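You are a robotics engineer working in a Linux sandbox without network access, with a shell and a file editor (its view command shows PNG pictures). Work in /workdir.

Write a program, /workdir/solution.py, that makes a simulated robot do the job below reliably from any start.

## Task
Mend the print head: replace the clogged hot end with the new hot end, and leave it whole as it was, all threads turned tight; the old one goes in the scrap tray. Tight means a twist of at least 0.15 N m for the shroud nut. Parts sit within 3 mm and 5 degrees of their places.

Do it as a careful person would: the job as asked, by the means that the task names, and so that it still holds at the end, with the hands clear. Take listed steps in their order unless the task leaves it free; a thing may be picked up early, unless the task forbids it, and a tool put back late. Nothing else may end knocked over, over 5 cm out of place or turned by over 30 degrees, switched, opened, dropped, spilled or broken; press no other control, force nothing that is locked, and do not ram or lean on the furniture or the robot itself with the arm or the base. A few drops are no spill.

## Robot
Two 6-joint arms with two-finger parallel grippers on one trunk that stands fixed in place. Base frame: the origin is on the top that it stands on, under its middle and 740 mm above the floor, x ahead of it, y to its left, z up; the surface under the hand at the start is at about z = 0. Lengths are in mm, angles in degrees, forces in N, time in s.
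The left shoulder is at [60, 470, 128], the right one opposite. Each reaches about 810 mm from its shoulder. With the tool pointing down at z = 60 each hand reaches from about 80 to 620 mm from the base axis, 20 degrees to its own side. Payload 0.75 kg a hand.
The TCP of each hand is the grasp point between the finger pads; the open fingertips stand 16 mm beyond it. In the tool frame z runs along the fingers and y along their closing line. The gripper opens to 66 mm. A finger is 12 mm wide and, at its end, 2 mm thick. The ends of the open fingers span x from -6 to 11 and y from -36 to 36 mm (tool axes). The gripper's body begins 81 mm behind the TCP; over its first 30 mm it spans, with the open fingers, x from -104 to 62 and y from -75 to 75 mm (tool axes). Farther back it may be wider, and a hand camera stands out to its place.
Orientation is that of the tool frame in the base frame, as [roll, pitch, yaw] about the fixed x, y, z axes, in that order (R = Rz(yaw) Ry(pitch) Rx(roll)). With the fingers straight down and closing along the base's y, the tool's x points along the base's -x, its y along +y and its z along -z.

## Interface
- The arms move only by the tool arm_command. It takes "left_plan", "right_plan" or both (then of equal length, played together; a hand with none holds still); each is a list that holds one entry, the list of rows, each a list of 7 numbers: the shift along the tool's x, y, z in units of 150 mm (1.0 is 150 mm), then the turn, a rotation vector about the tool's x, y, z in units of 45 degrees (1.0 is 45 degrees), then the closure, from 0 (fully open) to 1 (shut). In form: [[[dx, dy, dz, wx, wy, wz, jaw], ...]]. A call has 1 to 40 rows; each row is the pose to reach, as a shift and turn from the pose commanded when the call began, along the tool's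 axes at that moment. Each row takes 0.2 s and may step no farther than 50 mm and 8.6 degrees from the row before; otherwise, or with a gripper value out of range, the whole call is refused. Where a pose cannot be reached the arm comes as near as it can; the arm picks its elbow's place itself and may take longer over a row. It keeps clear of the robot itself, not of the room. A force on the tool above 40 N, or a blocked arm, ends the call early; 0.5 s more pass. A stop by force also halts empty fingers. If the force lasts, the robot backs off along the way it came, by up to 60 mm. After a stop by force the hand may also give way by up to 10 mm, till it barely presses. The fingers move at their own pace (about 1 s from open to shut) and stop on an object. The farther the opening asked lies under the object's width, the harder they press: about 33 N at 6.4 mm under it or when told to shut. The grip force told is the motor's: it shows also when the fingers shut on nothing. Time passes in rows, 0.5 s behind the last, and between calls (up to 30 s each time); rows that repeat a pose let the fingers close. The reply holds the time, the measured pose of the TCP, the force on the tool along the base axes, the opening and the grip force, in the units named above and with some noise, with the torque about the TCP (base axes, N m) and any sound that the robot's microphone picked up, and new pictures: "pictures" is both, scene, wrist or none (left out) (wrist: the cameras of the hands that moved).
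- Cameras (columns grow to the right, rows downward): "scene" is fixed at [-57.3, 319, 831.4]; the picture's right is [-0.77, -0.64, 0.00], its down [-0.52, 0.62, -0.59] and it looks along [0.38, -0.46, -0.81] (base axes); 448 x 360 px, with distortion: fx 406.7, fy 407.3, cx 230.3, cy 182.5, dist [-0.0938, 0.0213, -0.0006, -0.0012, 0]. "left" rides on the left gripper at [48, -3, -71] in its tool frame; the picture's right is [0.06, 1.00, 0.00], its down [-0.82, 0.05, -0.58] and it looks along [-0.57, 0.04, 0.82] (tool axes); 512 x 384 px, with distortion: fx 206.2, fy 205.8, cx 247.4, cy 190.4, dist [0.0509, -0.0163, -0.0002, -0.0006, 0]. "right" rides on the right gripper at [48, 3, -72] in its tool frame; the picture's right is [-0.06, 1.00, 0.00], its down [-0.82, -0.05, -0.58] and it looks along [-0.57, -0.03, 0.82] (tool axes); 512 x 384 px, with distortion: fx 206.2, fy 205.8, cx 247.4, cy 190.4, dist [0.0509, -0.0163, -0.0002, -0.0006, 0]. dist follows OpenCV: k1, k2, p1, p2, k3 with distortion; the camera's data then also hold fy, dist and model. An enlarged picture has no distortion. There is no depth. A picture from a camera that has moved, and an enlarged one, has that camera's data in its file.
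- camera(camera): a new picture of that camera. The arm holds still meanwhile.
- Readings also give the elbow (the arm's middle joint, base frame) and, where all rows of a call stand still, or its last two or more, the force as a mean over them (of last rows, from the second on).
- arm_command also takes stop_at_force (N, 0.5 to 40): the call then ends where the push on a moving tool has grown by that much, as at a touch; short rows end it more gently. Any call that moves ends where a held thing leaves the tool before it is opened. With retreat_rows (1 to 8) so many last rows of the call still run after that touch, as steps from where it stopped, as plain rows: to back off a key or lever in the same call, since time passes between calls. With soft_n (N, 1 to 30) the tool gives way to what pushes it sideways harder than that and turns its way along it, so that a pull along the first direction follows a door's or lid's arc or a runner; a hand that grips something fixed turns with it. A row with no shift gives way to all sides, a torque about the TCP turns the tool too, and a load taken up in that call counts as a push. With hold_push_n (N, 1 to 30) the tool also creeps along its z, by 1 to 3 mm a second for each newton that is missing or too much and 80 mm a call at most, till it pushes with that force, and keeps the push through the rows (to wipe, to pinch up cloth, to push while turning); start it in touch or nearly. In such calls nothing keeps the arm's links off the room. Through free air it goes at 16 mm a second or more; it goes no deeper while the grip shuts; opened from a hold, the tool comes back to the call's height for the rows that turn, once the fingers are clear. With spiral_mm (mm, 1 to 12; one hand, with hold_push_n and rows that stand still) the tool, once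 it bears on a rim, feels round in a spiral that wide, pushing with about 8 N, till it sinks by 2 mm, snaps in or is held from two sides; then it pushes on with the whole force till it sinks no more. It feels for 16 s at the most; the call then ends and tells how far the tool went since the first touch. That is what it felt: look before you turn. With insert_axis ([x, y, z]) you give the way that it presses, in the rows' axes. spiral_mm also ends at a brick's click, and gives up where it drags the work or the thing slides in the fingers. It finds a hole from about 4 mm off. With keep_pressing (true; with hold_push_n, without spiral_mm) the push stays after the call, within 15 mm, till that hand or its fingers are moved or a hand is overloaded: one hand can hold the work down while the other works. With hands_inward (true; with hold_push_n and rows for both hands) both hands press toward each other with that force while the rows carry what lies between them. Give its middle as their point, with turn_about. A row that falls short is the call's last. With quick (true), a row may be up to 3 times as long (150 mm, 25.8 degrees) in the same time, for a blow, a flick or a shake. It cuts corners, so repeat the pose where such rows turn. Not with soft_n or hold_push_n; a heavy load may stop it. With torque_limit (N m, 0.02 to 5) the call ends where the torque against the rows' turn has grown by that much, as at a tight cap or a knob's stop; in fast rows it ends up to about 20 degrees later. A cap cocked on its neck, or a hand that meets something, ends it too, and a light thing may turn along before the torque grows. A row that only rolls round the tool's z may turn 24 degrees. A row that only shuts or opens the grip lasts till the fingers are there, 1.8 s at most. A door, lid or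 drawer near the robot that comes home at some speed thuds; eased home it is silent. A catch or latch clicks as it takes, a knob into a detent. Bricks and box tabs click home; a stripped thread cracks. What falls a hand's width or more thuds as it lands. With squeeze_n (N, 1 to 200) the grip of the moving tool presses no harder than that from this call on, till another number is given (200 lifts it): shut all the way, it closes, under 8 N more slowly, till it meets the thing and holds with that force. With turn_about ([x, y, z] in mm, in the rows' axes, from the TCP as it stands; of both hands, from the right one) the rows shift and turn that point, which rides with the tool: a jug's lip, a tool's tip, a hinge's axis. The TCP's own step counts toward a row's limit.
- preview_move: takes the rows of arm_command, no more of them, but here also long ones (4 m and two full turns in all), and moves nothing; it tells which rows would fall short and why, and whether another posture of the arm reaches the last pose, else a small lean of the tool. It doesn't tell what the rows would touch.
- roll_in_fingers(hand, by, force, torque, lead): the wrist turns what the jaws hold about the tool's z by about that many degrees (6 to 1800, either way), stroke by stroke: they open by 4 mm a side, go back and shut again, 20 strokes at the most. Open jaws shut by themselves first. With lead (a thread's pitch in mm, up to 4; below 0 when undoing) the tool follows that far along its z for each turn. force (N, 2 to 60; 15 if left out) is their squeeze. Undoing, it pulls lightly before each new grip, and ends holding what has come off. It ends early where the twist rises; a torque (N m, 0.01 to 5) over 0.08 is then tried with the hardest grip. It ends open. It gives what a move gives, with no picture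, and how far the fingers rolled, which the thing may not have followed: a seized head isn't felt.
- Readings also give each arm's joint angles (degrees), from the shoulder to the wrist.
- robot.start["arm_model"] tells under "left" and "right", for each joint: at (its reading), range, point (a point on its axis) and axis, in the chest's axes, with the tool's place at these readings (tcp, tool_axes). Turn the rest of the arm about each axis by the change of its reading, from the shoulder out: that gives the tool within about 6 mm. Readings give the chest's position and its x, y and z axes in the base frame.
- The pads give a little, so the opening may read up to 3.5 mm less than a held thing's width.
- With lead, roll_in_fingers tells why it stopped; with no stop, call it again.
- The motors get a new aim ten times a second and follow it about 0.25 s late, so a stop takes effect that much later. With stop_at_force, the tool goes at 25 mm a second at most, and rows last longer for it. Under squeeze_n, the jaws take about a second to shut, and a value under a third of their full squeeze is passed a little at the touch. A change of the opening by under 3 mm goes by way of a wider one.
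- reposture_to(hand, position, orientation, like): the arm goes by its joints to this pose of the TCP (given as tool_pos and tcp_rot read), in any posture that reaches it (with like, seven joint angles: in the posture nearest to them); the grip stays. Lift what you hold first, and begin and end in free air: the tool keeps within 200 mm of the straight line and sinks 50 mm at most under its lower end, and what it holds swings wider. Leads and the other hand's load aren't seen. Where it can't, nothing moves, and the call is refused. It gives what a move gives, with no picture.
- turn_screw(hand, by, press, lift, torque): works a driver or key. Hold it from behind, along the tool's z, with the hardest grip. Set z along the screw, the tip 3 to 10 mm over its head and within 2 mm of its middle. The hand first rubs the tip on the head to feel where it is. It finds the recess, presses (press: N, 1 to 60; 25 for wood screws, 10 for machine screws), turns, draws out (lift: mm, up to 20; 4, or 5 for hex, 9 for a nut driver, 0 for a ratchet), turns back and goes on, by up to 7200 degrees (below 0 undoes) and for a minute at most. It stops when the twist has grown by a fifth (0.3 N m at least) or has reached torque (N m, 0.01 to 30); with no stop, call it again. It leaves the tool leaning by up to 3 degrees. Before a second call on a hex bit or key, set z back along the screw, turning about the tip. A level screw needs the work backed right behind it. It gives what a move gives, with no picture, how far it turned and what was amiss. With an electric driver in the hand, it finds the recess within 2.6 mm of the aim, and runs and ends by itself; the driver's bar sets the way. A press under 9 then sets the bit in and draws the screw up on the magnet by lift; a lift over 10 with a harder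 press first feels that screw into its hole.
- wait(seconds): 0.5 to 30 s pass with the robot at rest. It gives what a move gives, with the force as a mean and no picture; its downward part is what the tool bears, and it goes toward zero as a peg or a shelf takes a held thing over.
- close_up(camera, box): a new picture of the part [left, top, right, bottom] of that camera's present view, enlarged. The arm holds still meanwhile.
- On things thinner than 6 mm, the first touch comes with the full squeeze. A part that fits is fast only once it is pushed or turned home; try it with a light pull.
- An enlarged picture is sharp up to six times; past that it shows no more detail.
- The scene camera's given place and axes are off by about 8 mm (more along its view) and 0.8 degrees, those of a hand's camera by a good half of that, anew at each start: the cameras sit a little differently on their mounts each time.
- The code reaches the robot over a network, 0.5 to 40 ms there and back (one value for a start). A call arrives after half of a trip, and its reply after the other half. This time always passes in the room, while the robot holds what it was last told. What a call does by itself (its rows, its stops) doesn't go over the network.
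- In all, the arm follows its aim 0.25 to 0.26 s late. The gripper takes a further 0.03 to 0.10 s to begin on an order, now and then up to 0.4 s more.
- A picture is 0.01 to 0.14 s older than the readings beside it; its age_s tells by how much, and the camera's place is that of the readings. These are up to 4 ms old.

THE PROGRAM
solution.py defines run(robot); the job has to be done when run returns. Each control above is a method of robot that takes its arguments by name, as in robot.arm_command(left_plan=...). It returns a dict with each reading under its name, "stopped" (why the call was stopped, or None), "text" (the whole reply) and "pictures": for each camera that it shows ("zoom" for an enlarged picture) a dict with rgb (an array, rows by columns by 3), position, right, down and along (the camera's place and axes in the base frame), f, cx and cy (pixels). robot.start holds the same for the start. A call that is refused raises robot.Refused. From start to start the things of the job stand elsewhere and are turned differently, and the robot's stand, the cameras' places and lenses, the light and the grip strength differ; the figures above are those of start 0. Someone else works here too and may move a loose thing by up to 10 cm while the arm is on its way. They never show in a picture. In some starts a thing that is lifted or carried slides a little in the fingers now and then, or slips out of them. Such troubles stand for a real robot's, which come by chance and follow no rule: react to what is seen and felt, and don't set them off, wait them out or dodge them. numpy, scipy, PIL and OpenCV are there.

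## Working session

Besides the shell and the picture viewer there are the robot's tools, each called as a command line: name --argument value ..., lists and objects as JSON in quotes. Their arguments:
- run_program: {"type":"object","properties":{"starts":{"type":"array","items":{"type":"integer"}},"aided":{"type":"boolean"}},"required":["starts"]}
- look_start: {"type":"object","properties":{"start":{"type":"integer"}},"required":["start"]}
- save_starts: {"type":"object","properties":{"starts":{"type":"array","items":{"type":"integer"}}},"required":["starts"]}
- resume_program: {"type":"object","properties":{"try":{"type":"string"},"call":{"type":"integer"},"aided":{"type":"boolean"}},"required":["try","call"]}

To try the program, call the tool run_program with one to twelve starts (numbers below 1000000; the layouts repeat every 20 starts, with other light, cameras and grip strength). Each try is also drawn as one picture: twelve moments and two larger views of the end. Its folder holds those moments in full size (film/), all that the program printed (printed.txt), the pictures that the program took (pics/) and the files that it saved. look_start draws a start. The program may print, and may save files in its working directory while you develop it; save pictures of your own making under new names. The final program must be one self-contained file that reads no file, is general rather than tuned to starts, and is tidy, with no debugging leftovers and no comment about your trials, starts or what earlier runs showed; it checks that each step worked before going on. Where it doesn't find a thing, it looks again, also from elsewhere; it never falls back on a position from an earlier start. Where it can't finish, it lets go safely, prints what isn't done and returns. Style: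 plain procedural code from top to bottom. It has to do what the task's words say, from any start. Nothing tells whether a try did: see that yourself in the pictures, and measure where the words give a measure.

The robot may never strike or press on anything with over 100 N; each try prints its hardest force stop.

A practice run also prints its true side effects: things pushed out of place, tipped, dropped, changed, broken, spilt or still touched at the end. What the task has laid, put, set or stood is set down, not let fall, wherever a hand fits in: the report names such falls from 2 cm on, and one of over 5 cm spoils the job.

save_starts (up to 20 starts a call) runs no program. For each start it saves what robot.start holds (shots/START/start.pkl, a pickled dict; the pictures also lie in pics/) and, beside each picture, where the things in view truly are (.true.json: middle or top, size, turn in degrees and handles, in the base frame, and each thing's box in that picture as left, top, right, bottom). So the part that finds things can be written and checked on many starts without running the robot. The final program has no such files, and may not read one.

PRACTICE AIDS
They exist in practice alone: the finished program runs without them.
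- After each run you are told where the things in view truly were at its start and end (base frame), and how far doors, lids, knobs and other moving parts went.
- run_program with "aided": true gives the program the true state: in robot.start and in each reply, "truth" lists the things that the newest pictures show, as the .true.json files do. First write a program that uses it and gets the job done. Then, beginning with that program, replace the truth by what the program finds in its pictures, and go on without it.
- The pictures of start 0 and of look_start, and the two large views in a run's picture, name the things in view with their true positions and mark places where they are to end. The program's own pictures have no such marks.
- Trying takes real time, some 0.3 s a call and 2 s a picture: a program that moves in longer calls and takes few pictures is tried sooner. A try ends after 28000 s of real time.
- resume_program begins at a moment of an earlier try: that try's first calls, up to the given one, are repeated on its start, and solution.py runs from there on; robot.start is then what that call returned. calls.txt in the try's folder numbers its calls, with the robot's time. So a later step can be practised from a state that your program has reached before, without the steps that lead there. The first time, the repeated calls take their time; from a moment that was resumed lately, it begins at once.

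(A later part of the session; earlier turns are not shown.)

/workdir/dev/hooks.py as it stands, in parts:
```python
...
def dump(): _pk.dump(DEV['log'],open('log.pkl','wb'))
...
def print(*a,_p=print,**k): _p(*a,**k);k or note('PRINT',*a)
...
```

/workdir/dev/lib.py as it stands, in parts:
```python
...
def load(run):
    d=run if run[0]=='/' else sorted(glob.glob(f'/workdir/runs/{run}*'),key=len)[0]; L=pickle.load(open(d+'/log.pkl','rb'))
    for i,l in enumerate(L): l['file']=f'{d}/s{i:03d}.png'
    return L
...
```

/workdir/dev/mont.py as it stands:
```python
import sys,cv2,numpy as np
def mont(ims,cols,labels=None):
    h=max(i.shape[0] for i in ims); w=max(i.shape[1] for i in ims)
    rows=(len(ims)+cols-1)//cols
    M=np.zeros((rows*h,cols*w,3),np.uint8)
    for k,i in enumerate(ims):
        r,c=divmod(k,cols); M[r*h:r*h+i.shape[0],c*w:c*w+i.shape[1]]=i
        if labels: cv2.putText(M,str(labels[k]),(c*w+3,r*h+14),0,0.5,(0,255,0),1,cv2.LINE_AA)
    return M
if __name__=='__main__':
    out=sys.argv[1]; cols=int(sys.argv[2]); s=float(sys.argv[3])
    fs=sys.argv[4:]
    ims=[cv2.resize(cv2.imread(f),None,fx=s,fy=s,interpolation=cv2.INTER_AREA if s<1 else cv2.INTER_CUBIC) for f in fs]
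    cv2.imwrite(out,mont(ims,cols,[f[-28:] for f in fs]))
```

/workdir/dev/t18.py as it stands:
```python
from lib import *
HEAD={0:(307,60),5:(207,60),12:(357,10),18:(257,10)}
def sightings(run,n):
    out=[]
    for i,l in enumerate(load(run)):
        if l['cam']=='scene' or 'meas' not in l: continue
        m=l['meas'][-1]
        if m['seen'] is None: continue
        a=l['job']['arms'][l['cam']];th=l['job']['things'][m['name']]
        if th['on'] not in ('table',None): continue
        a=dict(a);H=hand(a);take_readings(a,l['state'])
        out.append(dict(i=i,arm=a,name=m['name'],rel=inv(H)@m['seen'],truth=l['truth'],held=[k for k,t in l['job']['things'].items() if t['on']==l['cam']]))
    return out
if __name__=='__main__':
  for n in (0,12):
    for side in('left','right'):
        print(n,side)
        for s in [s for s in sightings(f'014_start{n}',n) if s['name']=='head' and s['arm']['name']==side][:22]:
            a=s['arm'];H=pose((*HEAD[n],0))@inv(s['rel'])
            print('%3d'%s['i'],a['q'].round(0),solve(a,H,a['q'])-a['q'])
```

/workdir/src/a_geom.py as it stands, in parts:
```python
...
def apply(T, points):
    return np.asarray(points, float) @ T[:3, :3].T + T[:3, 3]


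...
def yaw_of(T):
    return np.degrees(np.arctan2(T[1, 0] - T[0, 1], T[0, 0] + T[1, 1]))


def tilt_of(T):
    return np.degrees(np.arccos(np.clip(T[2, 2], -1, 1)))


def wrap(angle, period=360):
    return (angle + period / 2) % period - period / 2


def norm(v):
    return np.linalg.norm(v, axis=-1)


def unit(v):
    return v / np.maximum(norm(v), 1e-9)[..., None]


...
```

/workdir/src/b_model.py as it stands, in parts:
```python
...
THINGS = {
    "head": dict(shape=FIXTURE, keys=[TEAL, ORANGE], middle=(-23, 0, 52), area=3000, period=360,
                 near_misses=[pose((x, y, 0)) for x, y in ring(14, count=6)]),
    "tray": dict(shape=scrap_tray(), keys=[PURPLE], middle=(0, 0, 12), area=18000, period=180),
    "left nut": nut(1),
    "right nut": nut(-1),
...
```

```bash
cd /workdir && cat src/d_arm.py src/f_way.py; cat dev/hooks.py dev/x6.py dev/n.sh dev/sum.sh build.sh dev/withck.sh
```

```text
# ---------------------------------------------------------------- moving an arm

JOINTS = [0, 1, 3, 4, 5, 6]
FULL_OPENING = 66.0
POINTING_DOWN = np.diag([-1.0, 1, -1, 1])


class Setback(Exception):
    """A step did not work; the message says what was seen or felt."""


def make_arm(robot, name):
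    start, model = robot.start, robot.start["arm_model"][name]
    chest, tool = np.eye(4), np.eye(4)
    chest[:3, :3], chest[:3, 3] = np.transpose(start["chest axes"]), start["chest position"]
    tool[:3, :3], tool[:3, 3] = Rotation.from_matrix(np.transpose(model["tool_axes"])).as_matrix(), model["tcp"]
    arm = dict(robot=robot, name=name, zero=np.array(model["at"])[JOINTS], tool=chest @ tool,
               limits=np.array(model["range"])[JOINTS], points=apply(chest, np.array(model["point"])[JOINTS]),
               axes=unit(np.array(model["axis"])[JOINTS]) @ chest[:3, :3].T,
               bias=np.zeros(6),                                 # true joint angles minus those read
               sag=np.array([0, -0.35, 0, 0, 0, 0]),             # aim minus angle, midway through the friction
               drag=np.array([0.14, 0.8, 0.5, 0.22, 0.22, 0.2]),  # how far a moving joint trails that
               gap=start[name + "_opening"])
    take_readings(arm, start)
    arm["aim"] = arm["q"].copy()
    arm["mount"] = inv(forward(arm, arm["q"])[0]) @ make_view(start["pictures"][name])["given"]
    return arm


def forward(arm, q):
    """The tool's pose at these joint angles, and its shift and turn per degree of each."""
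    T, axes, points = np.eye(4), [], []
    for axis, point, angle in zip(arm["axes"], arm["points"], q - arm["zero"]):
        axes.append(T[:3, :3] @ axis)
        points.append(apply(T, point))
        link = pose(turn=axis * angle)
        link[:3, 3] = point - link[:3, :3] @ point
        T = T @ link
    T = T @ arm["tool"]
    return T, np.vstack([np.radians(np.cross(axes, T[:3, 3] - points)).T, np.transpose(axes)])


def solve(arm, target, q):
    for _ in range(40):
        T, J = forward(arm, q)
        error = np.r_[target[:3, 3] - T[:3, 3], turn_of(target @ inv(T))]
        if norm(error) < 0.005:
            break
        step = np.linalg.solve(J.T @ J + 1e-3 * np.eye(6), J.T @ error)
        q = q + step / max(1, np.abs(step[:5]).max() / 15)
        q[:5] = np.clip(q[:5], *arm["limits"][:5].T)
    return q


def take_readings(arm, reply):
    name = arm["name"]
    T = pose(reply[name + "_tool_pos"])
    T[:3, :3] = Rotation.from_euler("xyz", reply[name + "_tcp_rot"], degrees=True).as_matrix()
    arm["q"] = solve(arm, T, np.array(reply[name + "_joint angles"])[JOINTS])
    arm["opening"] = reply[name + "_opening"]


def hand(arm):
    """Where the tool truly is, as far as known."""
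    return forward(arm, arm["q"] + arm["bias"])[0]


def stretch(arm, T):
    """The distance from shoulder to wrist for this tool pose, as a share of the arm's length."""
    shoulder, elbow, wrist = arm["points"][[1, 2, 4]]
    return norm(apply(T @ inv(arm["tool"]), wrist) - shoulder) / (norm(elbow - shoulder) + norm(wrist - elbow))


def within_reach(arm, T):
    """The pose, leant outward as far as the arm's length makes necessary."""
    axis = unit(np.cross(T[:3, 3] - arm["points"][1], [0, 0, 1]))
    for angle in np.arange(0, 60, 0.5):
        leant = turned(T, T[:3, 3], axis * angle)
        if stretch(arm, leant) < 0.99:
            break
    return leant


def command(arm, rows, aim, **options):
    """Plays rows that end at this joint aim; a stop leaves the aim where the arm is. Returns why it stopped."""
    reply = arm["robot"].arm_command(**{arm["name"] + "_plan": [np.array(rows).tolist()]}, **options)
    take_readings(arm, reply)
    if "out of reach" in reply["text"] and not reply["stopped"]:
        arm["aim"] = arm["q"] + arm["sag"]
        return "the %s arm fell short" % arm["name"]
    arm["aim"] = arm["q"].copy() if reply["stopped"] else aim
    return reply["stopped"]


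def send(arm, aims):
    """Plays a list of joint aims, in as many rows and calls as that takes."""
    steps = []
    for before, aim in zip([arm["aim"]] + aims, aims):
        change = inv(forward(arm, before)[0]) @ forward(arm, aim)[0]
        size = max(norm(change[:3, 3]) / 49, norm(turn_of(change)) / 8.5)
        steps += list(np.linspace(before, aim, 2 if size < 1 else int(2 * size) + 2)[1:])
    while steps:
        begin, rows = inv(forward(arm, arm["aim"])[0]), []
        for aim in steps[:40]:
            change = begin @ forward(arm, aim)[0]
            if norm(turn_of(change)) > 170:
                break
            rows.append(np.r_[change[:3, 3] / 150, turn_of(change) / 45, 1 - arm["gap"] / FULL_OPENING])
        stopped = command(arm, rows, steps[len(rows) - 1])
        if stopped:
            raise Setback(stopped)
        steps = steps[len(rows):]


def follow(arm, path, free=True):
    """Runs through joint angles, aiming ahead by the friction, and relaxes at the end. Free moves teach the friction."""
    steps = np.diff(np.vstack([arm["q"], path]), axis=0)
    ways = np.sign(steps) * (np.abs(steps).sum(0) > 0.04)
    aims = list(path + arm["sag"] + arm["drag"] * ways)
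    send(arm, [arm["q"] + arm["sag"] + 0.8 * arm["drag"] * ways[0]] + aims + [aims[-1], path[-1] + arm["sag"]])
    if free:
        sure = (np.abs(steps[-3:].sum(0)) > 0.15) & (ways[-3:] == ways[-1]).all(0)
        short = np.clip(path[-1] - arm["q"], -0.6, 0.6) * sure
        beyond = path[-1] - np.clip(path[-1], arm["q"] - arm["drag"] - 0.15, arm["q"] + arm["drag"] + 0.15)
        arm["sag"] = arm["sag"] + 0.3 * short + 0.6 * np.clip(beyond, -0.8, 0.8)
        arm["drag"] = np.clip(arm["drag"] + 0.08 * short * ways[-1], 0.05, 1.6)


def line_to(arm, begin, target, pace):
    """Joint angles along a straight line from the angles begin to a true pose, pace mm apart."""
    here = forward(arm, begin + arm["bias"])[0]
    end = solve(arm, within_reach(arm, target), begin + arm["bias"])
    end[5] = np.clip(wrap(end[5]), *(arm["limits"][5] + [3, -3]))
    change = end - arm["bias"] - begin
    turn = max(norm(turn_of(inv(here) @ target)), abs(change[5] - change[0]))
    count = int(max(norm(target[:3, 3] - here[:3, 3]) / pace, turn / 6.5)) + 1
    path = []
    for share in np.arange(1, count + 1) / count:
        q = begin + arm["bias"] + change * share
        T = forward(arm, q)[0]
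        T[:3, 3] = here[:3, 3] + (target[:3, 3] - here[:3, 3]) * share
        path.append(solve(arm, within_reach(arm, T), q) - arm["bias"])
    return path


def move(arm, *targets, pace=22.0, free=True):
    path = [arm["q"]]
    for target in targets:
        path += line_to(arm, path[-1], target, pace)
    follow(arm, np.array(path[1:]), free)


def wiggle(arm, target):
    """Moves slowly while the wrist swings the fingertips round a small circle."""
    path = np.array(line_to(arm, arm["q"], target, norm(target[:3, 3] - hand(arm)[:3, 3]) / 8.5))
    path[:-1, 3:5] += ring(0.28, count=len(path) - 1)
    follow(arm, path, free=False)


def settle(arm, target, point=(0, 0, 16), within=0.45):
    """Brings a point of the tool onto its place; the wrist makes the last, small corrections."""
    for _ in range(6):
        T, J = forward(arm, arm["q"] + arm["bias"])
        miss, turn = apply(target, point) - apply(T, point), turn_of(target @ inv(T))
        if (np.abs([norm(miss[:2]), miss[2], norm(turn[:2]), turn[2]]) > np.add(within, (1.5, 0.7, 0.5, 2.5))).any():
            move(arm, target, pace=6)
        elif norm(miss[:2]) > within or abs(turn[2]) > 1.5 * within:
            J[:3] += np.radians(np.cross(J[3:].T, T[:3, :3] @ point)).T
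            step = np.linalg.solve(J[np.ix_([0, 1, 5], [3, 4, 5])], np.r_[miss[:2], turn[2]])
            follow(arm, (arm["q"] + np.r_[0, 0, 0, step])[None])
        else:
            return


def set_gap(arm, gap):
    arm["gap"] = min(gap, FULL_OPENING)
    send(arm, [arm["aim"]])


def roll(arm, angle, rate=24, **options):
    """Lets the fingers reach their opening, then turns the tool about its axis, anticlockwise as seen from above.

    Returns whether the torque ended the turn.
    """
    angles = np.linspace(0, angle, int(abs(angle) / rate) + 2)
    rows = [[0, 0, 0, 0, 0, -angle / 45, 1 - arm["gap"] / FULL_OPENING] for angle in angles]
    stopped = command(arm, rows, arm["aim"] + [0, 0, 0, 0, 0, angle * roll_sense(arm)], **options)
    if stopped and "torque" not in stopped:
        raise Setback(stopped)
    return bool(stopped)


def roll_sense(arm):
    """1 if the last joint counts anticlockwise with the tool pointing down, else -1."""
    return -np.sign(arm["axes"][5] @ arm["tool"][:3, 2])


def room_to_roll(arm, way):
    """How far the wrist can still roll, anticlockwise for way 1 and clockwise for -1."""
    return arm["limits"][5, 1] - 10 - way * arm["aim"][5] * roll_sense(arm)


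# ---------------------------------------------------------------- finding room

EASY_STRETCH = 0.94
TRUNK_ROOM = 175.0
HAND_OUTLINE = [(x, y * s, z) for x, y in ((-104, 25), (-30, 75), (30, 75), (62, 22)) for s in SIDES for z in (-81, -111)]


def facing_down(x, y, z, yaw=0.0):
    return pose((x, y, z), (0, 0, yaw)) @ POINTING_DOWN


def drawn_back(T, distance):
    return T @ pose((0, 0, -distance))


def side_of(arm):
    return np.sign(arm["points"][0, 1])


def resting_pose(arm):
    return facing_down(210, 370 * side_of(arm), 200)


def far_edge(job):
    """How far ahead the hands may turn freely; the leaflet stands behind the print head."""
    head = job["things"]["head"]
    return max(TRUNK_ROOM, head["at"][0, 3] + 10) if head["on"] else np.inf


def hand_points(opening):
    shape = fingers(opening)
    corners = shape["corners"].reshape(-1, 2, 4, 3)
    between = np.linspace(corners[:, 0], corners[:, 1], 5).reshape(-1, 3)
    return np.vstack([shape["samples"][::8, 0], between, HAND_OUTLINE])


def strain(arm, T):
    """The arm's stretch while it handles a thing at this pose."""
    return stretch(arm, facing_down(*(T[:3, 3] + (0, 0, 40))))


def nearest_arm(job, *poses):
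    return min(job["arms"].values(), key=lambda arm: max(strain(arm, T) for T in poses))


def awkwardness(job, arm, T):
    """Grows where a tool pose nears the arm's limits, the trunk or the leaflet."""
    outline, q = apply(T, HAND_OUTLINE), solve(arm, within_reach(arm, T), arm["q"])
    limits = norm(forward(arm, q)[0][:3, 3] - T[:3, 3]) + max(0, abs(wrap(q[5])) - 162)
    return (20 * limits + 0.02 * abs(wrap(q[5]) - arm["q"][5]) + max(0, abs(q[3]) - 45) + 2 * max(0, 25 - q[4])
            + max(0, outline[:, 0].max() - far_edge(job) - 100) + 2 * max(0, 70 - norm(outline[:, :2]).min()))


def grip_of(part, way):
    """The tool's pose in the part's frame."""
    return facing_down(0, 0, part["tips"] + 16, way) @ pose((-part["ahead"], 0, 0))


def grips_well(part):
    """Whether the fingers hold the part near enough to one of its proper grips to put it in."""
    grip = inv(part["at"])
    ways = [yaw_of(grip @ POINTING_DOWN)] if part["threaded"] else part["ways"]
    errors = [inv(grip_of(part, way)) @ grip for way in ways]
    return any(norm(turn_of(error)) < 12 and (np.abs(apply(error, (0, 0, 16)) - (0, 0, 15)) < (4, 3, 3.5)).all()
               for error in errors)


def righted(part, grip, points):
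    """The part's most upright pose on the table that keeps the hand's points above it."""
    T = POINTING_DOWN @ inv(grip)
    for angle in np.linspace(min(tilt_of(T), 58), 0, 20):
        tipped = levelled(T, (0, 0, 0), angle)
        tipped = pose(-np.r_[tipped[:2, 3], apply(tipped, part["shape"]["corners"])[:, 2].min()]) @ tipped
        if (apply(tipped @ grip, points)[:, 2] > np.where(points[:, 2] > -20, -4, 2)).all():
            break
    return tipped


def best_grip(job, arm, part, later):
    """The handiest grip that leaves the fingers room; a part astray may be taken from any side."""
    here, points, heights = place_of(job, part), hand_points(part["gap"]), relief(job, part, 2)
    grips = [grip_of(part, way) for way in part["ways"]]
    costs = [10.0 * (k > 0 and not part["threaded"]) for k in range(len(grips))]
    if part["on"] == "astray":
        middle = pose(part["middle"])
        others = [roll @ middle @ pose(turn=(0, 0, way)) @ pose(turn=(0, lean, 0)) @ facing_down(3, 0, 16 - depth)
                  for roll in [np.eye(4)] + part["rolls"] for way in part["ways"] for lean in range(0, 360, 10)
                  for depth in (4, 0)]
        grips += [grip for grip in others if tilt_of(here @ grip) > 125]
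        costs += [30 + tilt_of(righted(part, grip, points)) + 0.2 * (180 - tilt_of(grip))
                  + 3 * apply(inv(grip), part["middle"])[2] for grip in grips[len(costs):]]
    if part["on"] != "head":
        sunk = [-height_over(heights, apply(here @ grip, points)).min() for grip in grips]
        costs += 25 * np.maximum(0, np.add(sunk, 1)) + [0.3 * (180 - tilt_of(here @ grip)) for grip in grips]
    return grips[min(np.argsort(costs)[:24],
                     key=lambda k: costs[k] + sum(awkwardness(job, arm, T @ grips[k]) for T in [here, *later]))]


def free_spot(job, arm, part, takers):
    """A pose on the bare table for the held part, near the head and within the takers' reach."""
    grip, head, points = inv(part["at"]), job["things"]["head"]["at"], hand_points(part["gap"])
    lying = righted(part, grip, points)
    points = np.vstack([part["shape"]["samples"][::8, 0], apply(grip, points)])
    places = [pose((x, y, 0)) for x in np.arange(100, far_edge(job), 15) for y in np.arange(-300, 301, 15)]
    strains = np.array([max(strain(taker, T) for taker in takers) for T in places])
    costs = [norm(T[:3, 3] - apply(head, (-28, 0, 0))) + 4 * max(0, TRUNK_ROOM - norm(T[:2, 3])) for T in places]
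    costs += 500 * np.maximum(strains, 0.7) + 3000 * (np.maximum(strains, 0.9) + (strains > EASY_STRETCH - 0.01))
    yaws = np.arange(-135, 181, 45)
    turns = [pose(turn=(0, 0, yaw_of(place_of(job, part) @ inv(lying)) + yaw)) @ lying for yaw in yaws]
    spots = np.array([T @ turn for T in places for turn in turns])
    costs = np.add.outer(costs, 0.25 * np.abs(yaws)).ravel()
    points = np.array([apply(T, points) for T in spots])
    points[..., 2] = np.maximum(points[..., 2] - 5, 0)
    for margin, cost in ((6, 3000), (13, 300), (21, 60), (30, 40)):
        costs += cost * (height_over(relief(job, part, margin), points).min(1) < 0)
    return spots[min(np.argsort(costs)[:120], key=lambda k: costs[k] + awkwardness(job, arm, spots[k] @ grip))]


def go_over(job, arm, target):
    """Goes up, across and down to a tool pose, clear of all that stands on the table."""
    start = hand(arm)
    stops = [start.copy(), start.copy(), target.copy(), target.copy()]
    if abs(wrap(solve(arm, within_reach(arm, target), arm["q"])[5]) - arm["q"][5]) > 30:
        for T in stops[1:3]:
            T[0, 3] = np.clip(T[0, 3], TRUNK_ROOM, far_edge(job))
    lean = 180 - min(tilt_of(start), tilt_of(target))
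    route = np.vstack([np.linspace(a[:3, 3], b[:3, 3], 30) for a, b in zip(stops, stops[1:])]) * (1, 1, 0)
    top = max(10, -height_over(relief(job, arm, int(70 + 2 * lean)), route).min())
    loads = [apply(part["at"], part["shape"]["corners"]) for part in things_on(job, arm["name"])]
    hanging = max(T[2, 3] - apply(T, np.vstack(loads + [(0, 0, 16)]))[:, 2].min() for T in stops)
    for T in stops:
        T[2, 3] = max(T[2, 3], top + hanging + 16 + lean / 3)
    move(arm, *stops, target, pace=22 if loads else 34)


def travel(job, arm, target):
    """Sends the other hand out of the way first."""
    for other in job["arms"].values():
        if other is not arm and norm(hand(other)[:2, 3] - resting_pose(other)[:2, 3]) > 60:
            go_over(job, other, resting_pose(other))
    go_over(job, arm, target)


def find(job, thing):
    """Looks for a thing from near its last place, then with the scene camera, then from all round."""
    def look_from(arm, lookouts):
        for x, y, z, yaw in lookouts:
            arm["gap"] = arm["gap"] if things_on(job, arm["name"]) else FULL_OPENING
            travel(job, arm, facing_down(np.clip(x, TRUNK_ROOM, far_edge(job)), y, z, yaw * side_of(arm)))
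            thing.update(at=place_of(job, thing), on=None)
            if sight(job, arm, thing):
                return True
        return False

    def look_closely():
        place = place_of(job, thing)
        arm, (x, y, z) = nearest_arm(job, place), place[:3, 3]
        yaws = (0, -90, -180)[::-1 if x < TRUNK_ROOM - 40 else 1]
        if thing["name"] == "tray":
            return look_from(arm, [(x, y + aside, 240, yaw) for yaw in yaws[::2] for aside in (110, -110)])
        return look_from(arm, [(x, y, 170, yaw) for yaw in yaws])

    if thing["at"][:3, 3].any() and look_closely():
        return
    arm = nearest_arm(job, thing["at"])
    travel(job, arm, resting_pose(arm))
    seen = search(job, "scene", thing)
    if seen is not None:
        thing["at"] = thing["from afar"] = seen
        if look_closely():
            return
    for arm in job["arms"].values():
        lookouts = [(x, 130 * side_of(arm), 290, yaw) for x, yaw in ((200, 0), (250, 80), (250, -90), (300, -180))]
        if look_from(arm, lookouts) and look_closely():
            return
    raise Setback("the %s is nowhere to be seen" % thing["name"])

# ======================= development hooks (not part of the final program)
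import pickle as _pk, time as _time, traceback as _tb, sys as _sys
np.set_printoptions(precision=2,suppress=True,linewidth=220)
DEV=dict(log=[],last={},f=None,n=0,arms={})
def note(*a):
    if DEV['f'] is None: DEV['f']=open('notes.txt','w')
    print('[%d %.0fs]'%(DEV['n'],DEV['last'].get('clock',0)),*a,file=DEV['f'],flush=True)
def p6(T): return '%s %s'%(T[:3,3].round(1),turn_of(T).round(1))
def h6(arm): return p6(hand(arm)@POINTING_DOWN)
class Spy:
    def __init__(s,r): s.r=r; s.start=r.start; s.Refused=r.Refused; DEV['last']=dict(r.start); DEV['log']=[]; DEV['n']=0; DEV['f']=None
    def __getattr__(s,n):
        def f(**k):
            r=getattr(s.r,n)(**k); DEV['n']+=1
            DEV['last'].update({a:b for a,b in r.items() if a not in('pictures','text')})
            for c,p in (r.get('pictures') or {}).items():
                DEV['log'].append(dict(cam=k.get('camera',c),box=k.get('box'),call=DEV['n'],tag=_sys._getframe(2).f_code.co_name,pic={a:b for a,b in p.items() if a!='rgb'},truth=r.get('truth'),state={a:b for a,b in DEV['last'].items() if a not in('pictures','text','arm_model','truth')}))
                cv2.imwrite('s%03d.png'%(len(DEV['log'])-1),p['rgb'][:,:,::-1])
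            if r.get('stopped'): note('STOP',n,r['stopped'][:110])
            for l in r['text'].split('\n'):
                if 'sound' in l or 'hear' in l: note('SOUND',l)
            return r
        return f
def dump(): _pk.dump(DEV['log'],open('log.pkl','wb'))
def ft(arm): return 'F%s T%s op %s ff %s'%tuple(DEV['last'][arm['name']+k] for k in('_wrist_force','_torque','_opening','_finger_force'))
def guarded(fn):
    def run(robot):
        try: fn(Spy(robot))
        except Exception: note(_tb.format_exc()); print(_tb.format_exc()[-200:])
        dump()
    return run
def checkpoint(tag,state):
    def strip(x):
        if isinstance(x,dict): return {k:strip(v) for k,v in x.items() if k not in('robot','shape','rgb')}
        if isinstance(x,list): return [strip(v) for v in x]
        return x
    note('CHECKPOINT',tag);_pk.dump((DEV['n'],strip(state)),open('ck_%s.pkl'%tag.replace(' ','_'),'wb'))
def tr(n): return [(t['centre'],t['yaw'],t['tilt']) for t in DEV['last'].get('truth') or [] if n in t['name'] and 'centre' in t]
def _wrap(name,show):
    f=globals()[name]
    def g(*a,**k):
        try: r=f(*a,**k)
        except Setback as e:
            note('!!',name,e); raise
        try: note(name,show(r,*a,**k))
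        except Exception as e: note(name,'?',repr(e))
        return r
    globals()[name]=g
_fit=fit
def fit(view,group,*a,**k):
    r=_fit(view,group,*a,**k);DEV.setdefault('shares',[]).append(round(float(r[1]),2));return r
_lp=likely_poses
def likely_poses(*a,**k):
    r=_lp(*a,**k);DEV.setdefault('shares',[]).append('o%.2f'%r[0][0]);return r
def _sh(): return ' '.join(map(str,DEV.pop('shares',[])))
def _me(r,job,view,thing,guess,slack):
    r=r[0]
    DEV['log'][-1].setdefault('meas',[]).append(dict(name=thing['name'],guess=guess,slack=slack,seen=r))
    d=None if r is None else inv(guess@pose(thing['middle']))@r@pose(thing['middle'])
    return '#%d %s(%s) %s -> %s'%(len(DEV['log'])-1,thing['name'],thing['on'],_sh(),'NONE' if r is None else p6(d))
def _state(job): return dict(things={n:{k:t[k] for k in t if k not in THINGS[n]} for n,t in job['things'].items()},arms={n:{k:v for k,v in a.items() if k!='robot'} for n,a in job['arms'].items()},rest={k:v for k,v in job.items() if k not in('robot','things','arms')})
def restore(job,st):
    for n in st['things']: job['things'][n].update(st['things'][n])
    for n in st['arms']: job['arms'][n].update(st['arms'][n])
    job.update(st['rest'])
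_look=look
def look(job,camera,*a,**k):
    v=_look(job,camera,*a,**k);DEV['log'][-1].update(tag=_sys._getframe(1).f_code.co_name,T=v['T'],job=_pk.loads(_pk.dumps(_state(job))));return v
def ck(job,tag):
    note('CHECKPOINT',tag);_pk.dump((DEV['n'],_state(job)),open('ck_%03d.pkl'%DEV['n'],'wb'));dump()
_persist=persist
def persist(job,step,*a):
    ck(job,step.__name__+' '+' '.join(x if isinstance(x,str) else x['name'] for x in a));r=_persist(job,step,*a);note('STEP',r);return r
def print(*a,_p=print,**k): _p(*a,**k);k or note('PRINT',*a)
_wrap('measure',_me)
_wrap('calibrate_camera',lambda r,job,arm:'%s %s %s'%(r,_sh(),p6(arm['mount'])))
_wrap('find',lambda r,job,t:'%s %s %s'%(t['name'],t['on'],p6(t['at'])))
_wrap('calibrate_arms',lambda r,job:'%s bias %s %s'%(p6(job['things']['head']['at']),*[a['bias'] for a in job['arms'].values()]))
_wrap('wiggle',lambda r,arm,T:'z %.1f err %s %s'%(hand(arm)[2,3],(hand(arm)[:3,3]-T[:3,3]).round(1),ft(arm)))
_wrap('lower',lambda r,job,arm,p,seat:'%s %.1f'%(p['name'],r))
_wrap('move',lambda r,arm,*T,**k:'%s %s err %s %s'%(arm['name'][0],h6(arm),(hand(arm)[:3,3]-T[-1][:3,3]).round(1),ft(arm) if k.get('free') is False else ''))
_wrap('settle',lambda r,arm,T,point=(0,0,16),**k:'err %s %s'%((apply(hand(arm),point)-apply(T,point)).round(1),turn_of(hand(arm)@inv(T)).round(1)))
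_wrap('roll',lambda r,arm,angle,*a,**k:'%.0f q6 %.1f %s %s'%(angle,arm['q'][5],h6(arm),ft(arm)))
for _n in('pick_up','set_down','mount','tighten'): _wrap(_n,lambda r,job,arm,p,*a:'=== %s %s on %s %s'%(arm['name'],p['name'],p['on'],p6(p['at'] if p['on']!='head' else inv(p['home'])@p['at'])))
def resumed(robot,f,start):
    import pickle
    n,st=pickle.loads(f);s0=pickle.loads(start)
    real=robot.start;robot.start=s0
    job=make_job(robot);restore(job,st)
    for a in job['arms'].values(): take_readings(a,real)
    return job
run=guarded(run)
#!/bin/bash
awk -v a=$2 -v b=$3 '{n=substr($1,2)+0} n>=a && n<=b' /workdir/runs/$1/notes.txt | sed 's/ T\[[^]]*\]//' | cut -c1-${4:-150}
#!/bin/bash
for d in /workdir/runs/$1_*; do echo "== $d"; grep -h "PRINT\|STOP\|SOUND\|Traceback\|Error\| mount \| lower \| tighten \|twist_held" $d/notes.txt | grep -v "torque grew" | cut -c1-${2:-150}; done
#!/bin/bash
cd /workdir; cat src/[a-y]_*.py dev/hooks.py dev/$1.py > solution.py; python -c "import ast;ast.parse(open('solution.py').read());exec(open('solution.py').read())"
#!/bin/bash
# withck.sh xN RUN CALL START
cd /workdir; ./build.sh $1; python - $2 $3 $4 <<'P'
import sys,pickle,numpy as np,zlib,base64
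run,call,start=sys.argv[1:]
s=pickle.load(open(f'shots/{start}/start.pkl','rb'));s.pop('truth',None)
for p in s['pictures'].values(): p['rgb']=np.zeros_like(p['rgb'])
z=lambda b:'__import__("zlib").decompress(__import__("base64").b64decode(%r))'%base64.b64encode(zlib.compress(b))
open('solution.py','a').write('\nCK=%s\nSTART=%s\n'%(z(open(f'runs/{run}/ck_{int(call):03d}.pkl','rb').read()),z(pickle.dumps(s))))
P
```

```bash
cd /workdir && dev/n.sh 020_start3 440 540 170 | grep -v " move \| settle "
```

```text
[440 819s] measure #121 left nut(head) 0.92 o0.87 -> [ 0.8 -2.1 -0.1] [0.6 0.1 4.4]
[441 819s] measure #122 head(table) 0.79 -> [0.1 0.1 0.1] [-0.5  0.2  0.2]
[441 819s] tighten === left left nut on head [-0.5  1.8  0.1] [ -0.3   0.2 175.9]
[442 821s] STEP True
[442 821s] CHECKPOINT screw_down right nut
[444 825s] measure #123 right nut(table) 0.87 o0.82 -> [-2.4 -1.9 -0.8] [0.3 0.  0.3]
[446 827s] measure #124 right nut(table) 0.84 o0.83 -> [ 0.5 -0.7 -0.1] [ 0.3  0.2 -0.2]
[452 836s] pick_up === left right nut on left [-0.1 -0.  19.6] [-179.9    0.2    0.1]
[454 840s] measure #125 right nut(left) 0.78 0.78 0.76 0.78 o0.89 -> [ 0.  -0.1  0.4] [ 0.2  0.1 -0.8]
[455 840s] measure #126 head(table) 0.85 -> [ 0.3  0.4 -0.9] [ 0.6 -0.1 -0.1]
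[457 842s] measure #127 right nut(left) 0.81 o0.89 -> [ 0.1 -0.   0.1] [-0.4 -0.   0.9]
[458 842s] measure #128 head(table) 0.85 -> [-0.2  0.6  0.5] [ 0.1 -0.   0. ]
[464 853s] wiggle z 88.0 err [0.1 0.4 0.4] F[-1.0, 2.8, -0.5] op 20.8 ff 23.6
[465 856s] wiggle z 80.1 err [-0.2  0.8 -2.9] F[1.0, -1.6, -2.7] op 20.8 ff 24.0
[466 859s] wiggle z 80.0 err [-0.1  0.5  4.9] F[-0.8, -0.1, 8.0] op 20.8 ff 24.0
[466 859s] lower right nut 0.9
[469 862s] measure #129 right nut(astray) 0.85 o0.88 -> [0.5 0.5 0.4] [ 0.4 -0.4  1. ]
[470 862s] measure #130 head(table) 0.87 -> [ 0.4 -1.  -0.5] [ 0.1  0.  -0.1]
[470 862s] mount === left right nut on head [-0.2  0.7  6.9] [  -0.2   -1.  -113.7]
[472 865s] measure #131 right nut(head) 0.86 o0.88 -> [0.1 0.1 0.2] [ 0.1 -0.2  0.2]
[473 865s] measure #132 head(table) 0.85 -> [-0.  -0.4 -0.1] [0.1 0.1 0. ]
[475 867s] measure #133 right nut(head) 0.86 o0.87 -> [-0.6 -0.6 -0.1] [-0.   0.1 -0. ]
[476 867s] measure #134 head(table) 0.87 -> [-0.3  0.8  0.6] [-0.1 -0.1 -0.1]
[479 875s] roll -298 q6 -163.5 [252.3  34.4  81.7] [ -0.7   0.8 129. ] F[-0.7, 1.0, 0.2] op 20.8 ff 24.3
[481 879s] roll 330 q6 165.1 [254.2  34.8  82. ] [-0.8  0.6 98. ] F[0.3, -0.7, -0.1] op 32.8 ff 0.0
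[484 887s] roll -331 q6 -163.7 [253.7  32.8  78.2] [  0.    0.2 129. ] F[0.5, -2.7, 0.2] op 20.8 ff 23.8
[486 892s] roll 330 q6 165.2 [252.9  33.1  78.8] [ 0.2  0.1 97.7] F[-0.3, 0.3, -0.2] op 32.8 ff 0.0
[487 896s] roll -330 q6 -163.9 [253.3  32.9  78.5] [  0.2   0.1 128.8] F[-0.2, -1.0, 0.8] op 20.8 ff 24.0
[489 901s] roll 330 q6 165.0 [253.6  32.7  79.7] [ 0.   0.2 97.6] F[-0.8, 0.5, -1.0] op 32.8 ff 0.1
[491 906s] roll -331 q6 -164.0 [253.2  33.1  76.7] [ -0.   -0.1 128.5] F[0.0, -1.7, -0.5] op 20.8 ff 23.7
[493 910s] roll 330 q6 164.9 [253.   33.1  77.9] [ 0.1  0.  97.4] F[1.7, -4.0, 0.0] op 32.8 ff 0.1
[494 914s] roll -330 q6 -163.8 [253.3  33.1  77.4] [ -0.2   0.2 128.7] F[1.6, -3.5, -0.1] op 20.8 ff 24.1
[496 919s] roll 330 q6 165.1 [253.3  33.5  77.9] [-0.1  0.  97.6] F[0.0, -0.6, -0.8] op 32.8 ff 0.0
[497 924s] roll -330 q6 -164.0 [252.7  33.6  77.6] [  0.1  -0.1 128.5] F[-0.7, 1.4, -1.1] op 20.4 ff 24.4
[499 928s] roll 330 q6 165.1 [253.   32.8  78.3] [-0.   0.1 97.6] F[2.3, -2.5, -0.1] op 32.4 ff 0.1
[501 934s] STOP arm_command stopped in row 15 (left hand): the torque grew by the amount asked; the commanded pose is now the measured one
[501 934s] roll -330 q6 -123.0 [253.5  33.7  75.8] [  0.   -0.1 169.6] F[0.7, 1.4, -0.4] op 20.8 ff 24.1
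[503 938s] roll 288 q6 165.5 [253.2  34.   75.4] [ 0.2  0.1 98.2] F[0.1, 0.5, -0.5] op 32.8 ff 0.2
[507 942s] measure #135 right nut(head) 0.82 o0.91 -> [ 0.6 -1.3  1.6] [0.7 0.4 8.8]
[508 942s] measure #136 head(table) 0.78 -> [-0.4  0.5 -0.2] [0.1 0.4 0.3]
[509 944s] STOP arm_command stopped in row 3 (left hand): the torque grew by the amount asked; the commanded pose is now the measured one
[509 944s] roll -329 q6 156.8 [252.5  32.5  74.5] [-0.5  0.3 89.2] F[0.4, -0.1, 0.2] op 20.8 ff 24.1
[511 946s] roll 8 q6 166.6 [252.4  32.3  74.6] [-0.5  0.3 98.9] F[1.2, -1.3, 0.3] op 32.8 ff 0.0
[515 950s] measure #137 right nut(head) 0.85 o0.93 -> [ 0.3 -0.8  0.3] [ 0.9  0.5 17. ]
[516 950s] measure #138 head(table) 0.79 -> [0.2 0.  0.1] [ 0.1  0.1 -0. ]
[517 952s] STOP arm_command stopped in row 4 (left hand): the torque grew by the amount asked; the commanded pose is now the measured one
[517 952s] roll -329 q6 147.3 [252.4  32.7  77.4] [-0.5  0.1 79.7] F[0.6, -2.8, -0.3] op 20.8 ff 23.8
[519 954s] roll 18 q6 166.0 [251.8  32.8  77.3] [-0.5  0.1 98.3] F[0.2, -3.4, 0.4] op 32.8 ff 0.0
[521 956s] measure #139 right nut(head) 0.82 o0.90 -> [ 0.6 -0.9  0. ] [0.9 0.6 9.6]
[522 956s] measure #140 head(table) 0.79 -> [-0.1  0.1  0.1] [-0.  0. -0.]
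[523 958s] STOP arm_command stopped in row 3 (left hand): the torque grew by the amount asked; the commanded pose is now the measured one
[523 958s] roll -329 q6 157.8 [252.5  32.5  77.3] [-0.7 -0.3 89.9] F[1.4, -2.6, 0.4] op 20.8 ff 23.6
[525 959s] roll 7 q6 165.4 [252.3  33.1  77.2] [-0.5 -0.3 97.5] F[-1.4, 2.8, -0.1] op 32.8 ff 0.1
[526 959s] measure #141 right nut(head) 0.82 o0.92 -> [ 0.5 -0.8 -0.1] [ 0.8  0.6 11.6]
[527 959s] measure #142 head(table) 0.78 -> [ 0.1 -0.1 -0.2] [-0.   0.  -0.1]
[528 961s] STOP arm_command stopped in row 4 (left hand): the torque grew by the amount asked; the commanded pose is now the measured one
[528 961s] roll -330 q6 157.0 [252.4  32.7  77.4] [-0.6 -0.2 89.3] F[1.9, -2.0, -0.2] op 20.8 ff 23.8
[530 963s] roll 8 q6 165.0 [252.1  33.1  77.4] [-0.5 -0.3 97.2] F[-1.8, 2.4, -0.9] op 32.8 ff 0.0
[531 963s] measure #143 right nut(head) 0.86 o0.92 -> [ 0.4 -1.   0. ] [ 1.   0.5 13. ]
[532 963s] measure #144 head(table) 0.78 0.78 0.39 0.21 0.18 0.33 0.2 0.2 -> [ 0.1 -0.  -0. ] [ 0.  -0.   0.1]
[533 967s] STOP arm_command stopped in row 4 (left hand): the torque grew by the amount asked; the commanded pose is now the measured one
[533 967s] roll -330 q6 154.4 [252.4  32.9  77.5] [-0.6 -0.2 86.5] F[0.4, -2.1, 1.3] op 20.8 ff 24.5
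[535 968s] roll 11 q6 165.3 [252.   33.   77.5] [-0.5 -0.2 97.4] F[0.1, 0.2, -0.9] op 32.8 ff 0.0
[536 968s] measure #145 right nut(head) 0.85 o0.93 -> [ 0.5 -1.   0.1] [0.9 0.5 8.5]
[537 968s] measure #146 head(table) 0.79 -> [-0.1  0.1  0. ] [-0.  0. -0.]
[538 970s] STOP arm_command stopped in row 4 (left hand): the torque grew by the amount asked; the commanded pose is now the measured one
[538 970s] roll -330 q6 155.1 [252.6  33.2  77.6] [-0.5 -0.2 87.3] F[0.5, 0.1, 1.0] op 20.8 ff 24.1
[540 972s] roll 10 q6 165.0 [252.4  33.2  77.4] [-0.4 -0.2 97.2] F[0.6, 0.7, -0.2] op 32.8 ff 0.0
```

```bash
cd /workdir && cat dev/lib.py dev/mv.py dev/t22.py | head -120
```

```text
import glob,pickle,sys,os
sys.path.insert(0,'/workdir/dev')
from mont import mont
for _f in sorted(glob.glob('/workdir/src/[a-y]_*.py')): exec(compile(open(_f).read(),_f,'exec'))
np.set_printoptions(precision=2,suppress=True,linewidth=220)
def load(run):
    d=run if run[0]=='/' else sorted(glob.glob(f'/workdir/runs/{run}*'),key=len)[0]; L=pickle.load(open(d+'/log.pkl','rb'))
    for i,l in enumerate(L): l['file']=f'{d}/s{i:03d}.png'
    return L
def getview(l):
    p=dict(l['pic']); p['rgb']=cv2.imread(l['file'])[:,:,::-1]
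    if 'dist' in p:
        K=np.array([[p['f'],0,p['cx']],[0,p['fy'],p['cy']],[0,0,1]]);K2=K.copy();K2[1,1]=p['f']
        p['rgb']=cv2.undistort(np.ascontiguousarray(p['rgb']),K,np.array(p['dist']),None,K2)
    return make_view(p)
def rpose(r,h):
    T=np.eye(4); T[:3,:3]=Rotation.from_euler('xyz',r[h+'_tcp_rot'],degrees=True).as_matrix(); T[:3,3]=r[h+'_tool_pos']; return T
def overlay(view,group,others=[],s=2,rot=True,gain=1):
    im=cv2.resize(np.clip(255*(view['rgb'][:,:,::-1]/255)**(1/gain),0,255).astype(np.uint8),None,fx=s,fy=s,interpolation=cv2.INTER_CUBIC)
    m=match_edges(view,group,others,np.eye(4),5) if group else None
    if m is not None:
        g,mer=nearest_peaks(m,np.zeros(len(m['J'])),1.2)
        for p,k in zip(project(view,m['points']),mer):
            q=((p+.5)*s-.5)
            if s>=2: cv2.circle(im,tuple(np.round(q*16).astype(int)),14,(0,255,0) if k>.3 else (255,0,255),-1,cv2.LINE_AA,4)
            else: im[int(round(q[1])),int(round(q[0]))]=(0,255,0) if k>.3 else (255,0,255)
    return cv2.rotate(im,cv2.ROTATE_180) if rot else im
def bundle(items,P,free,reaches=(12,8,6,4,4,4),sig=3.0,verbose=True):
    """items: dicts(view, build(P)->group in object frame, T object pose, others, slack). Refines P[free] and each T."""
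    P=dict(P);P0=dict(P);n=len(free)
    for it in items: it.setdefault('T0',it['T'].copy())
    for reach in reaches:
        Ms=[];cache={}
        for it in items:
            b=it['build']
            if b not in cache:
                g=b(P);base=np.vstack([apply(T,s['samples'][:,0]) for s,T in g]);D=[]
                for k in free:
                    g2=b({**P,k:P[k]+1e-4});D.append((np.vstack([apply(T,s['samples'][:,0]) for s,T in g2])-base)/1e-4)
                from scipy.spatial import cKDTree
                cache[b]=(g,cKDTree(base),np.array(D).reshape(n,len(base),3))
            g,tree,D=cache[b]
            m=match_edges(it['view'],[(s,it['T']@T) for s,T in g],it.get('others',[]),it['T'],reach+1)
            idx=tree.query(apply(inv(it['T']),m['points']))[1]
            m['G']=np.einsum('knc,nc->nk',D[:,idx],m['J'][:,:3]);Ms.append(m)
        N=n+6*len(items);x=np.zeros(N)
        for width in np.geomspace(.6*reach,.3*reach,6):
            A=np.zeros((N,N));bb=np.zeros(N)
            A[:n,:n]+=np.eye(n)/sig**2;bb[:n]-=(np.array([P[k]-P0[k] for k in free])+x[:n])/sig**2
            for j,(m,it) in enumerate(zip(Ms,items)):
                ix=np.r_[np.arange(n),n+6*j+np.arange(6)];J=np.c_[m['G'],m['J']]
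                g,mer=nearest_peaks(m,J@x[ix],width);w=mer*m['weights']/max(width,1.5)**2
                A[np.ix_(ix,ix)]+=J.T@(J*w[:,None]);bb[ix]+=J.T@(w*g)
                pr=1/np.array(it.get('slack',[20,20,20,8,8,8]),float)**2;d=inv(it['T0'])@it['T']
                A[ix[n:],ix[n:]]+=pr;bb[ix[n:]]-=pr*(np.r_[d[:3,3],turn_of(d)]+x[ix[n:]])
                it['share']=np.average(np.minimum(1,2*mer),weights=m['weights']);it['rms']=np.sqrt(np.average(g**2,weights=mer+1e-12))
            x+=np.linalg.solve(A,bb)
        for i,k in enumerate(free): P[k]+=x[i]
        for j,it in enumerate(items): it['T']=it['T']@pose(x[n+6*j:n+6*j+3],x[n+6*j+3:n+6*j+6])
    sd=np.sqrt(np.diag(np.linalg.inv(A)))
    if verbose:
        print(', '.join(f'{k}={P[k]:.2f}' for k in free));print('sd',sd[:n]);print('share',np.array([it['share'] for it in items]));print('rms',np.array([it['rms'] for it in items]))
    return P
import cv2,glob,sys
sys.path.insert(0,'dev')
from mont import mont
run=sys.argv[1]; cols=int(sys.argv[2]); ids=[]
for a in sys.argv[3:]:
    if '-' in a: x,y=a.split('-'); ids+=range(int(x),int(y)+1)
    else: ids.append(int(a))
d=glob.glob(f'runs/{run}*')[0]
ims=[cv2.rotate(cv2.imread(glob.glob(f'{d}/**/s{i:03d}.png',recursive=True)[0]),cv2.ROTATE_180) for i in ids]
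cv2.imwrite('dev/m1.png',mont(ims,cols,ids))
from t18 import *
def mkjob(l):
    st=l['job'];plain=dict(handled=False,threaded=False,height=0.,near_misses=[],flips=[],rolls=[]);job=dict(things={n:{**plain,**st['things'][n],**THINGS[n]} for n in st['things']},arms={k:dict(a) for k,a in st['arms'].items()},**{'felt':[],**st['rest']})
    v=getview(l);v['T']=l['T']
    if l['cam']!='scene': a=job['arms'][l['cam']];v['fingers']=[(fingers(a['opening']),inv(a['mount']))]
    return job,v
if __name__=='__main__':
  R={}
  for n in (0,5,12,18):
    L=load(f'014_start{n}')
    for i,l in enumerate(L):
        if 'meas' not in l: continue
        m=l['meas'][-1];nm=m['name']
        if m['seen'] is None or l['job']['things'][nm]['on']!='head' or i>52: continue
        job,v=mkjob(L[i-1]);head=job['things']['head']
        for t in things_on(job,'head'): t['at']=t['home']@pose(turn=(0,0,22.5 if t.get('threaded') and len(sys.argv)>1 else 0))
        sh,s1,_=fit(v,moved(L[i-1]['meas'][-1]['seen'],pieces(job,head)),surroundings(job,head,v),head['at'],[5,5,5,2,2,2],(8,5,3));seen=sh@L[i-1]['meas'][-1]['seen']
        _,v2=mkjob(l);v2['T']=head['at']@inv(seen)@v['T'];t=job['things'][nm]
        g=v2['T']@inv(l['T'])@m['seen']
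        sh,s2,_=fit(v2,[(t['shape'],g)],surroundings(job,t,v2),g,[5,5,5,2,2,2],(8,5,3))
        e=inv(head['at']@pose(t['home'][:3,3]))@sh@g
        R.setdefault(nm[-3:],[]).append(np.r_[n,i,e[:3,3],e[1,2]*-57.3,e[0,2]*57.3,yaw_of(e),s1,s2])
  for k,r in R.items():
    r=np.array(r)
    if k=='nut': print(r)
    print(k,len(r),r[:,2:].mean(0),r[:,2:8].std(0))
```

```bash
cd /workdir/dev && cat > t40.py <<'E'
from lib import *
R={}
for d in sorted(glob.glob('/workdir/runs/019_*')+glob.glob('/workdir/runs/020_*')):
    if not os.path.exists(d+'/log.pkl'): continue
    L=load(d);n=int(d.split('start')[1])
    for i,l in enumerate(L[:-2]):
        if 'meas' not in l or 'meas' not in L[i+1]: continue
        m,h=l['meas'][-1],L[i+1]['meas'][-1]
        if m['name']=='head' or h['name']!='head' or m['seen'] is None or h['seen'] is None or L[i+1]['call']!=l['call']+1: continue
        t=l['job']['things'][m['name']]
        if t['on'] in('left','right'): continue
        home=THINGS[m['name']]['home']
        e=inv(h['seen']@home)@m['seen']
        eye=apply(inv(h['seen']@home),l['T'][:3,3]);mid=np.array(THINGS[m['name']]['middle'],float)
        c=apply(e,mid);ray=unit(c-eye)
        s=-(c[:2]@ray[:2])/(ray[:2]@ray[:2])
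        tz=[x['centre'][2] for x in l['truth'] or [] if 'centre' in x and ('nut' in x['name']) and norm(np.array(x['centre'][:2])-m['seen'][:2,3])<20]
        R.setdefault(m['name'].split()[-1],[]).append(np.r_[n,i,c-mid,tilt_of(e),wrap(yaw_of(e),THINGS[m['name']]['period']),(c+s*ray-mid)[2],tz[0]-62 if tz else np.nan,c[:2]@unit(ray[:2]),np.cross(unit(ray[:2]),c[:2])])
pickle.dump(R,open('/tmp/R.pkl','wb'))
for k,r in R.items():
    r=np.array(r);print(k,len(r))
    if k=='nut':
        r[:,4]-=r[:,8];r[:,7]-=r[:,8]
        for n in np.unique(r[:,0]):
            q=r[r[:,0]==n];print(int(n),len(q),'z raw',np.nanpercentile(q[:,4],[0,50,100]),'z ray',np.nanpercentile(q[:,7],[0,50,100]),'along',np.percentile(q[:,9],[0,50,100]),'across',np.percentile(q[:,10],[0,100]),'tilt',q[:,5].max().round(1))
    else:
        print(' min',r[:,2:7].min(0),'max',r[:,2:7].max(0),'xy',np.sort(norm(r[:,2:4]))[-5:],'z',np.sort(r[:,4])[-5:],'tilt',np.sort(r[:,5])[-5:])
E
python t40.py 2>&1 | grep -v Warn
```

```text
  R.setdefault(m['name'].split()[-1],[]).append(np.r_[n,i,c-mid,tilt_of(e),wrap(yaw_of(e),THINGS[m['name']]['period']),(c+s*ray-mid)[2],tz[0]-62 if tz else np.nan,c[:2]@unit(ray[:2]),np.cross(unit(ray[:2]),c[:2])])
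nut 370
0 17 z raw [-0.28  0.35  0.77] z ray [-1.17  0.16  0.48] along [-0.71 -0.08  0.22] across [-0.57  0.06] tilt 0.6
1 20 z raw [0.03 0.37 1.08] z ray [-0.88 -0.4   0.58] along [-0.7  -0.39  0.05] across [-0.32  0.46] tilt 0.7
2 16 z raw [-0.27  0.29  0.69] z ray [-0.96 -0.19  1.48] along [-0.49 -0.13  0.52] across [-0.17  0.47] tilt 0.5
3 99 z raw [-0.26  2.15  2.82] z ray [-4.99  3.85  6.4 ] along [-1.9   0.93  2.2 ] across [-0.35  1.4 ] tilt 1.5
4 18 z raw [0.31 0.73 1.18] z ray [-0.5   0.17  0.74] along [-0.55 -0.21 -0.08] across [-0.18  0.28] tilt 0.4
5 17 z raw [-0.36  0.33  0.86] z ray [-1.49  0.27  1.38] along [-0.9   0.21  0.4 ] across [-0.95  0.17] tilt 0.5
6 18 z raw [-0.17  0.12  0.59] z ray [-1.12 -0.74  0.47] along [-0.73 -0.44  0.02] across [-0.46  0.37] tilt 0.6
7 17 z raw [0.01 0.54 1.08] z ray [-0.6   0.06  0.47] along [-0.43 -0.18  0.  ] across [-0.21  0.6 ] tilt 0.5
8 17 z raw [0.57 0.95 1.72] z ray [-0.02  0.41  1.58] along [-0.58 -0.25  0.48] across [-0.11  0.39] tilt 0.4
9 18 z raw [0.03 0.5  1.07] z ray [-0.51 -0.31  0.52] along [-0.53 -0.42  0.03] across [-0.31  0.28] tilt 0.7
10 18 z raw [0.23 0.62 1.11] z ray [-0.52 -0.1   0.52] along [-0.52 -0.33 -0.03] across [-0.57  0.19] tilt 0.5
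11 17 z raw [0.02 0.62 1.17] z ray [0.   0.25 0.8 ] along [-0.36 -0.09  0.19] across [-0.23  0.33] tilt 0.5
13 18 z raw [-0.18  0.5   1.15] z ray [-1.44 -0.06  3.31] along [-1.06 -0.24  0.97] across [-0.84  0.86] tilt 0.5
14 18 z raw [0.02 0.55 1.01] z ray [-0.3   0.06  0.89] along [-0.49 -0.09  0.02] across [-0.05  0.22] tilt 0.5
17 16 z raw [0.3  0.78 1.07] z ray [-0.89 -0.04  1.51] along [-0.74 -0.32  0.23] across [-0.39  0.6 ] tilt 0.6
18 26 z raw [0.24 1.   1.48] z ray [-0.72  0.66  1.65] along [-0.57 -0.15  0.32] across [0.05 0.71] tilt 0.8
shroud 48
 min [-0.12 -1.48 -0.37  0.86 -0.12] max [0.86 1.27 0.46 1.36 0.53] xy [0.88 0.89 0.97 1.28 1.6 ] z [0.22 0.34 0.34 0.37 0.46] tilt [1.31 1.33 1.33 1.34 1.36]
fan 48
 min [-0.42 -0.66 -0.14  0.05 -0.1 ] max [0.5  0.09 0.82 0.42 0.11] xy [0.56 0.6  0.64 0.66 0.74] z [0.54 0.58 0.61 0.65 0.82] tilt [0.26 0.29 0.32 0.33 0.42]
clamp 48
 min [-0.76 -1.61 -2.47  0.04 -0.77] max [0.76 0.61 1.54 2.03 0.19] xy [0.76 0.87 0.89 0.93 1.7 ] z [0.58 0.61 0.67 0.83 1.54] tilt [1.31 1.31 1.33 1.47 2.03]
end 51
 min [-0.74 -1.06 -0.63  0.05 -0.25] max [0.53 0.68 2.19 0.78 0.2 ] xy [0.69 0.7  0.77 0.78 1.06] z [0.39 0.43 0.45 0.6  2.19] tilt [0.44 0.48 0.52 0.64 0.78]
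```

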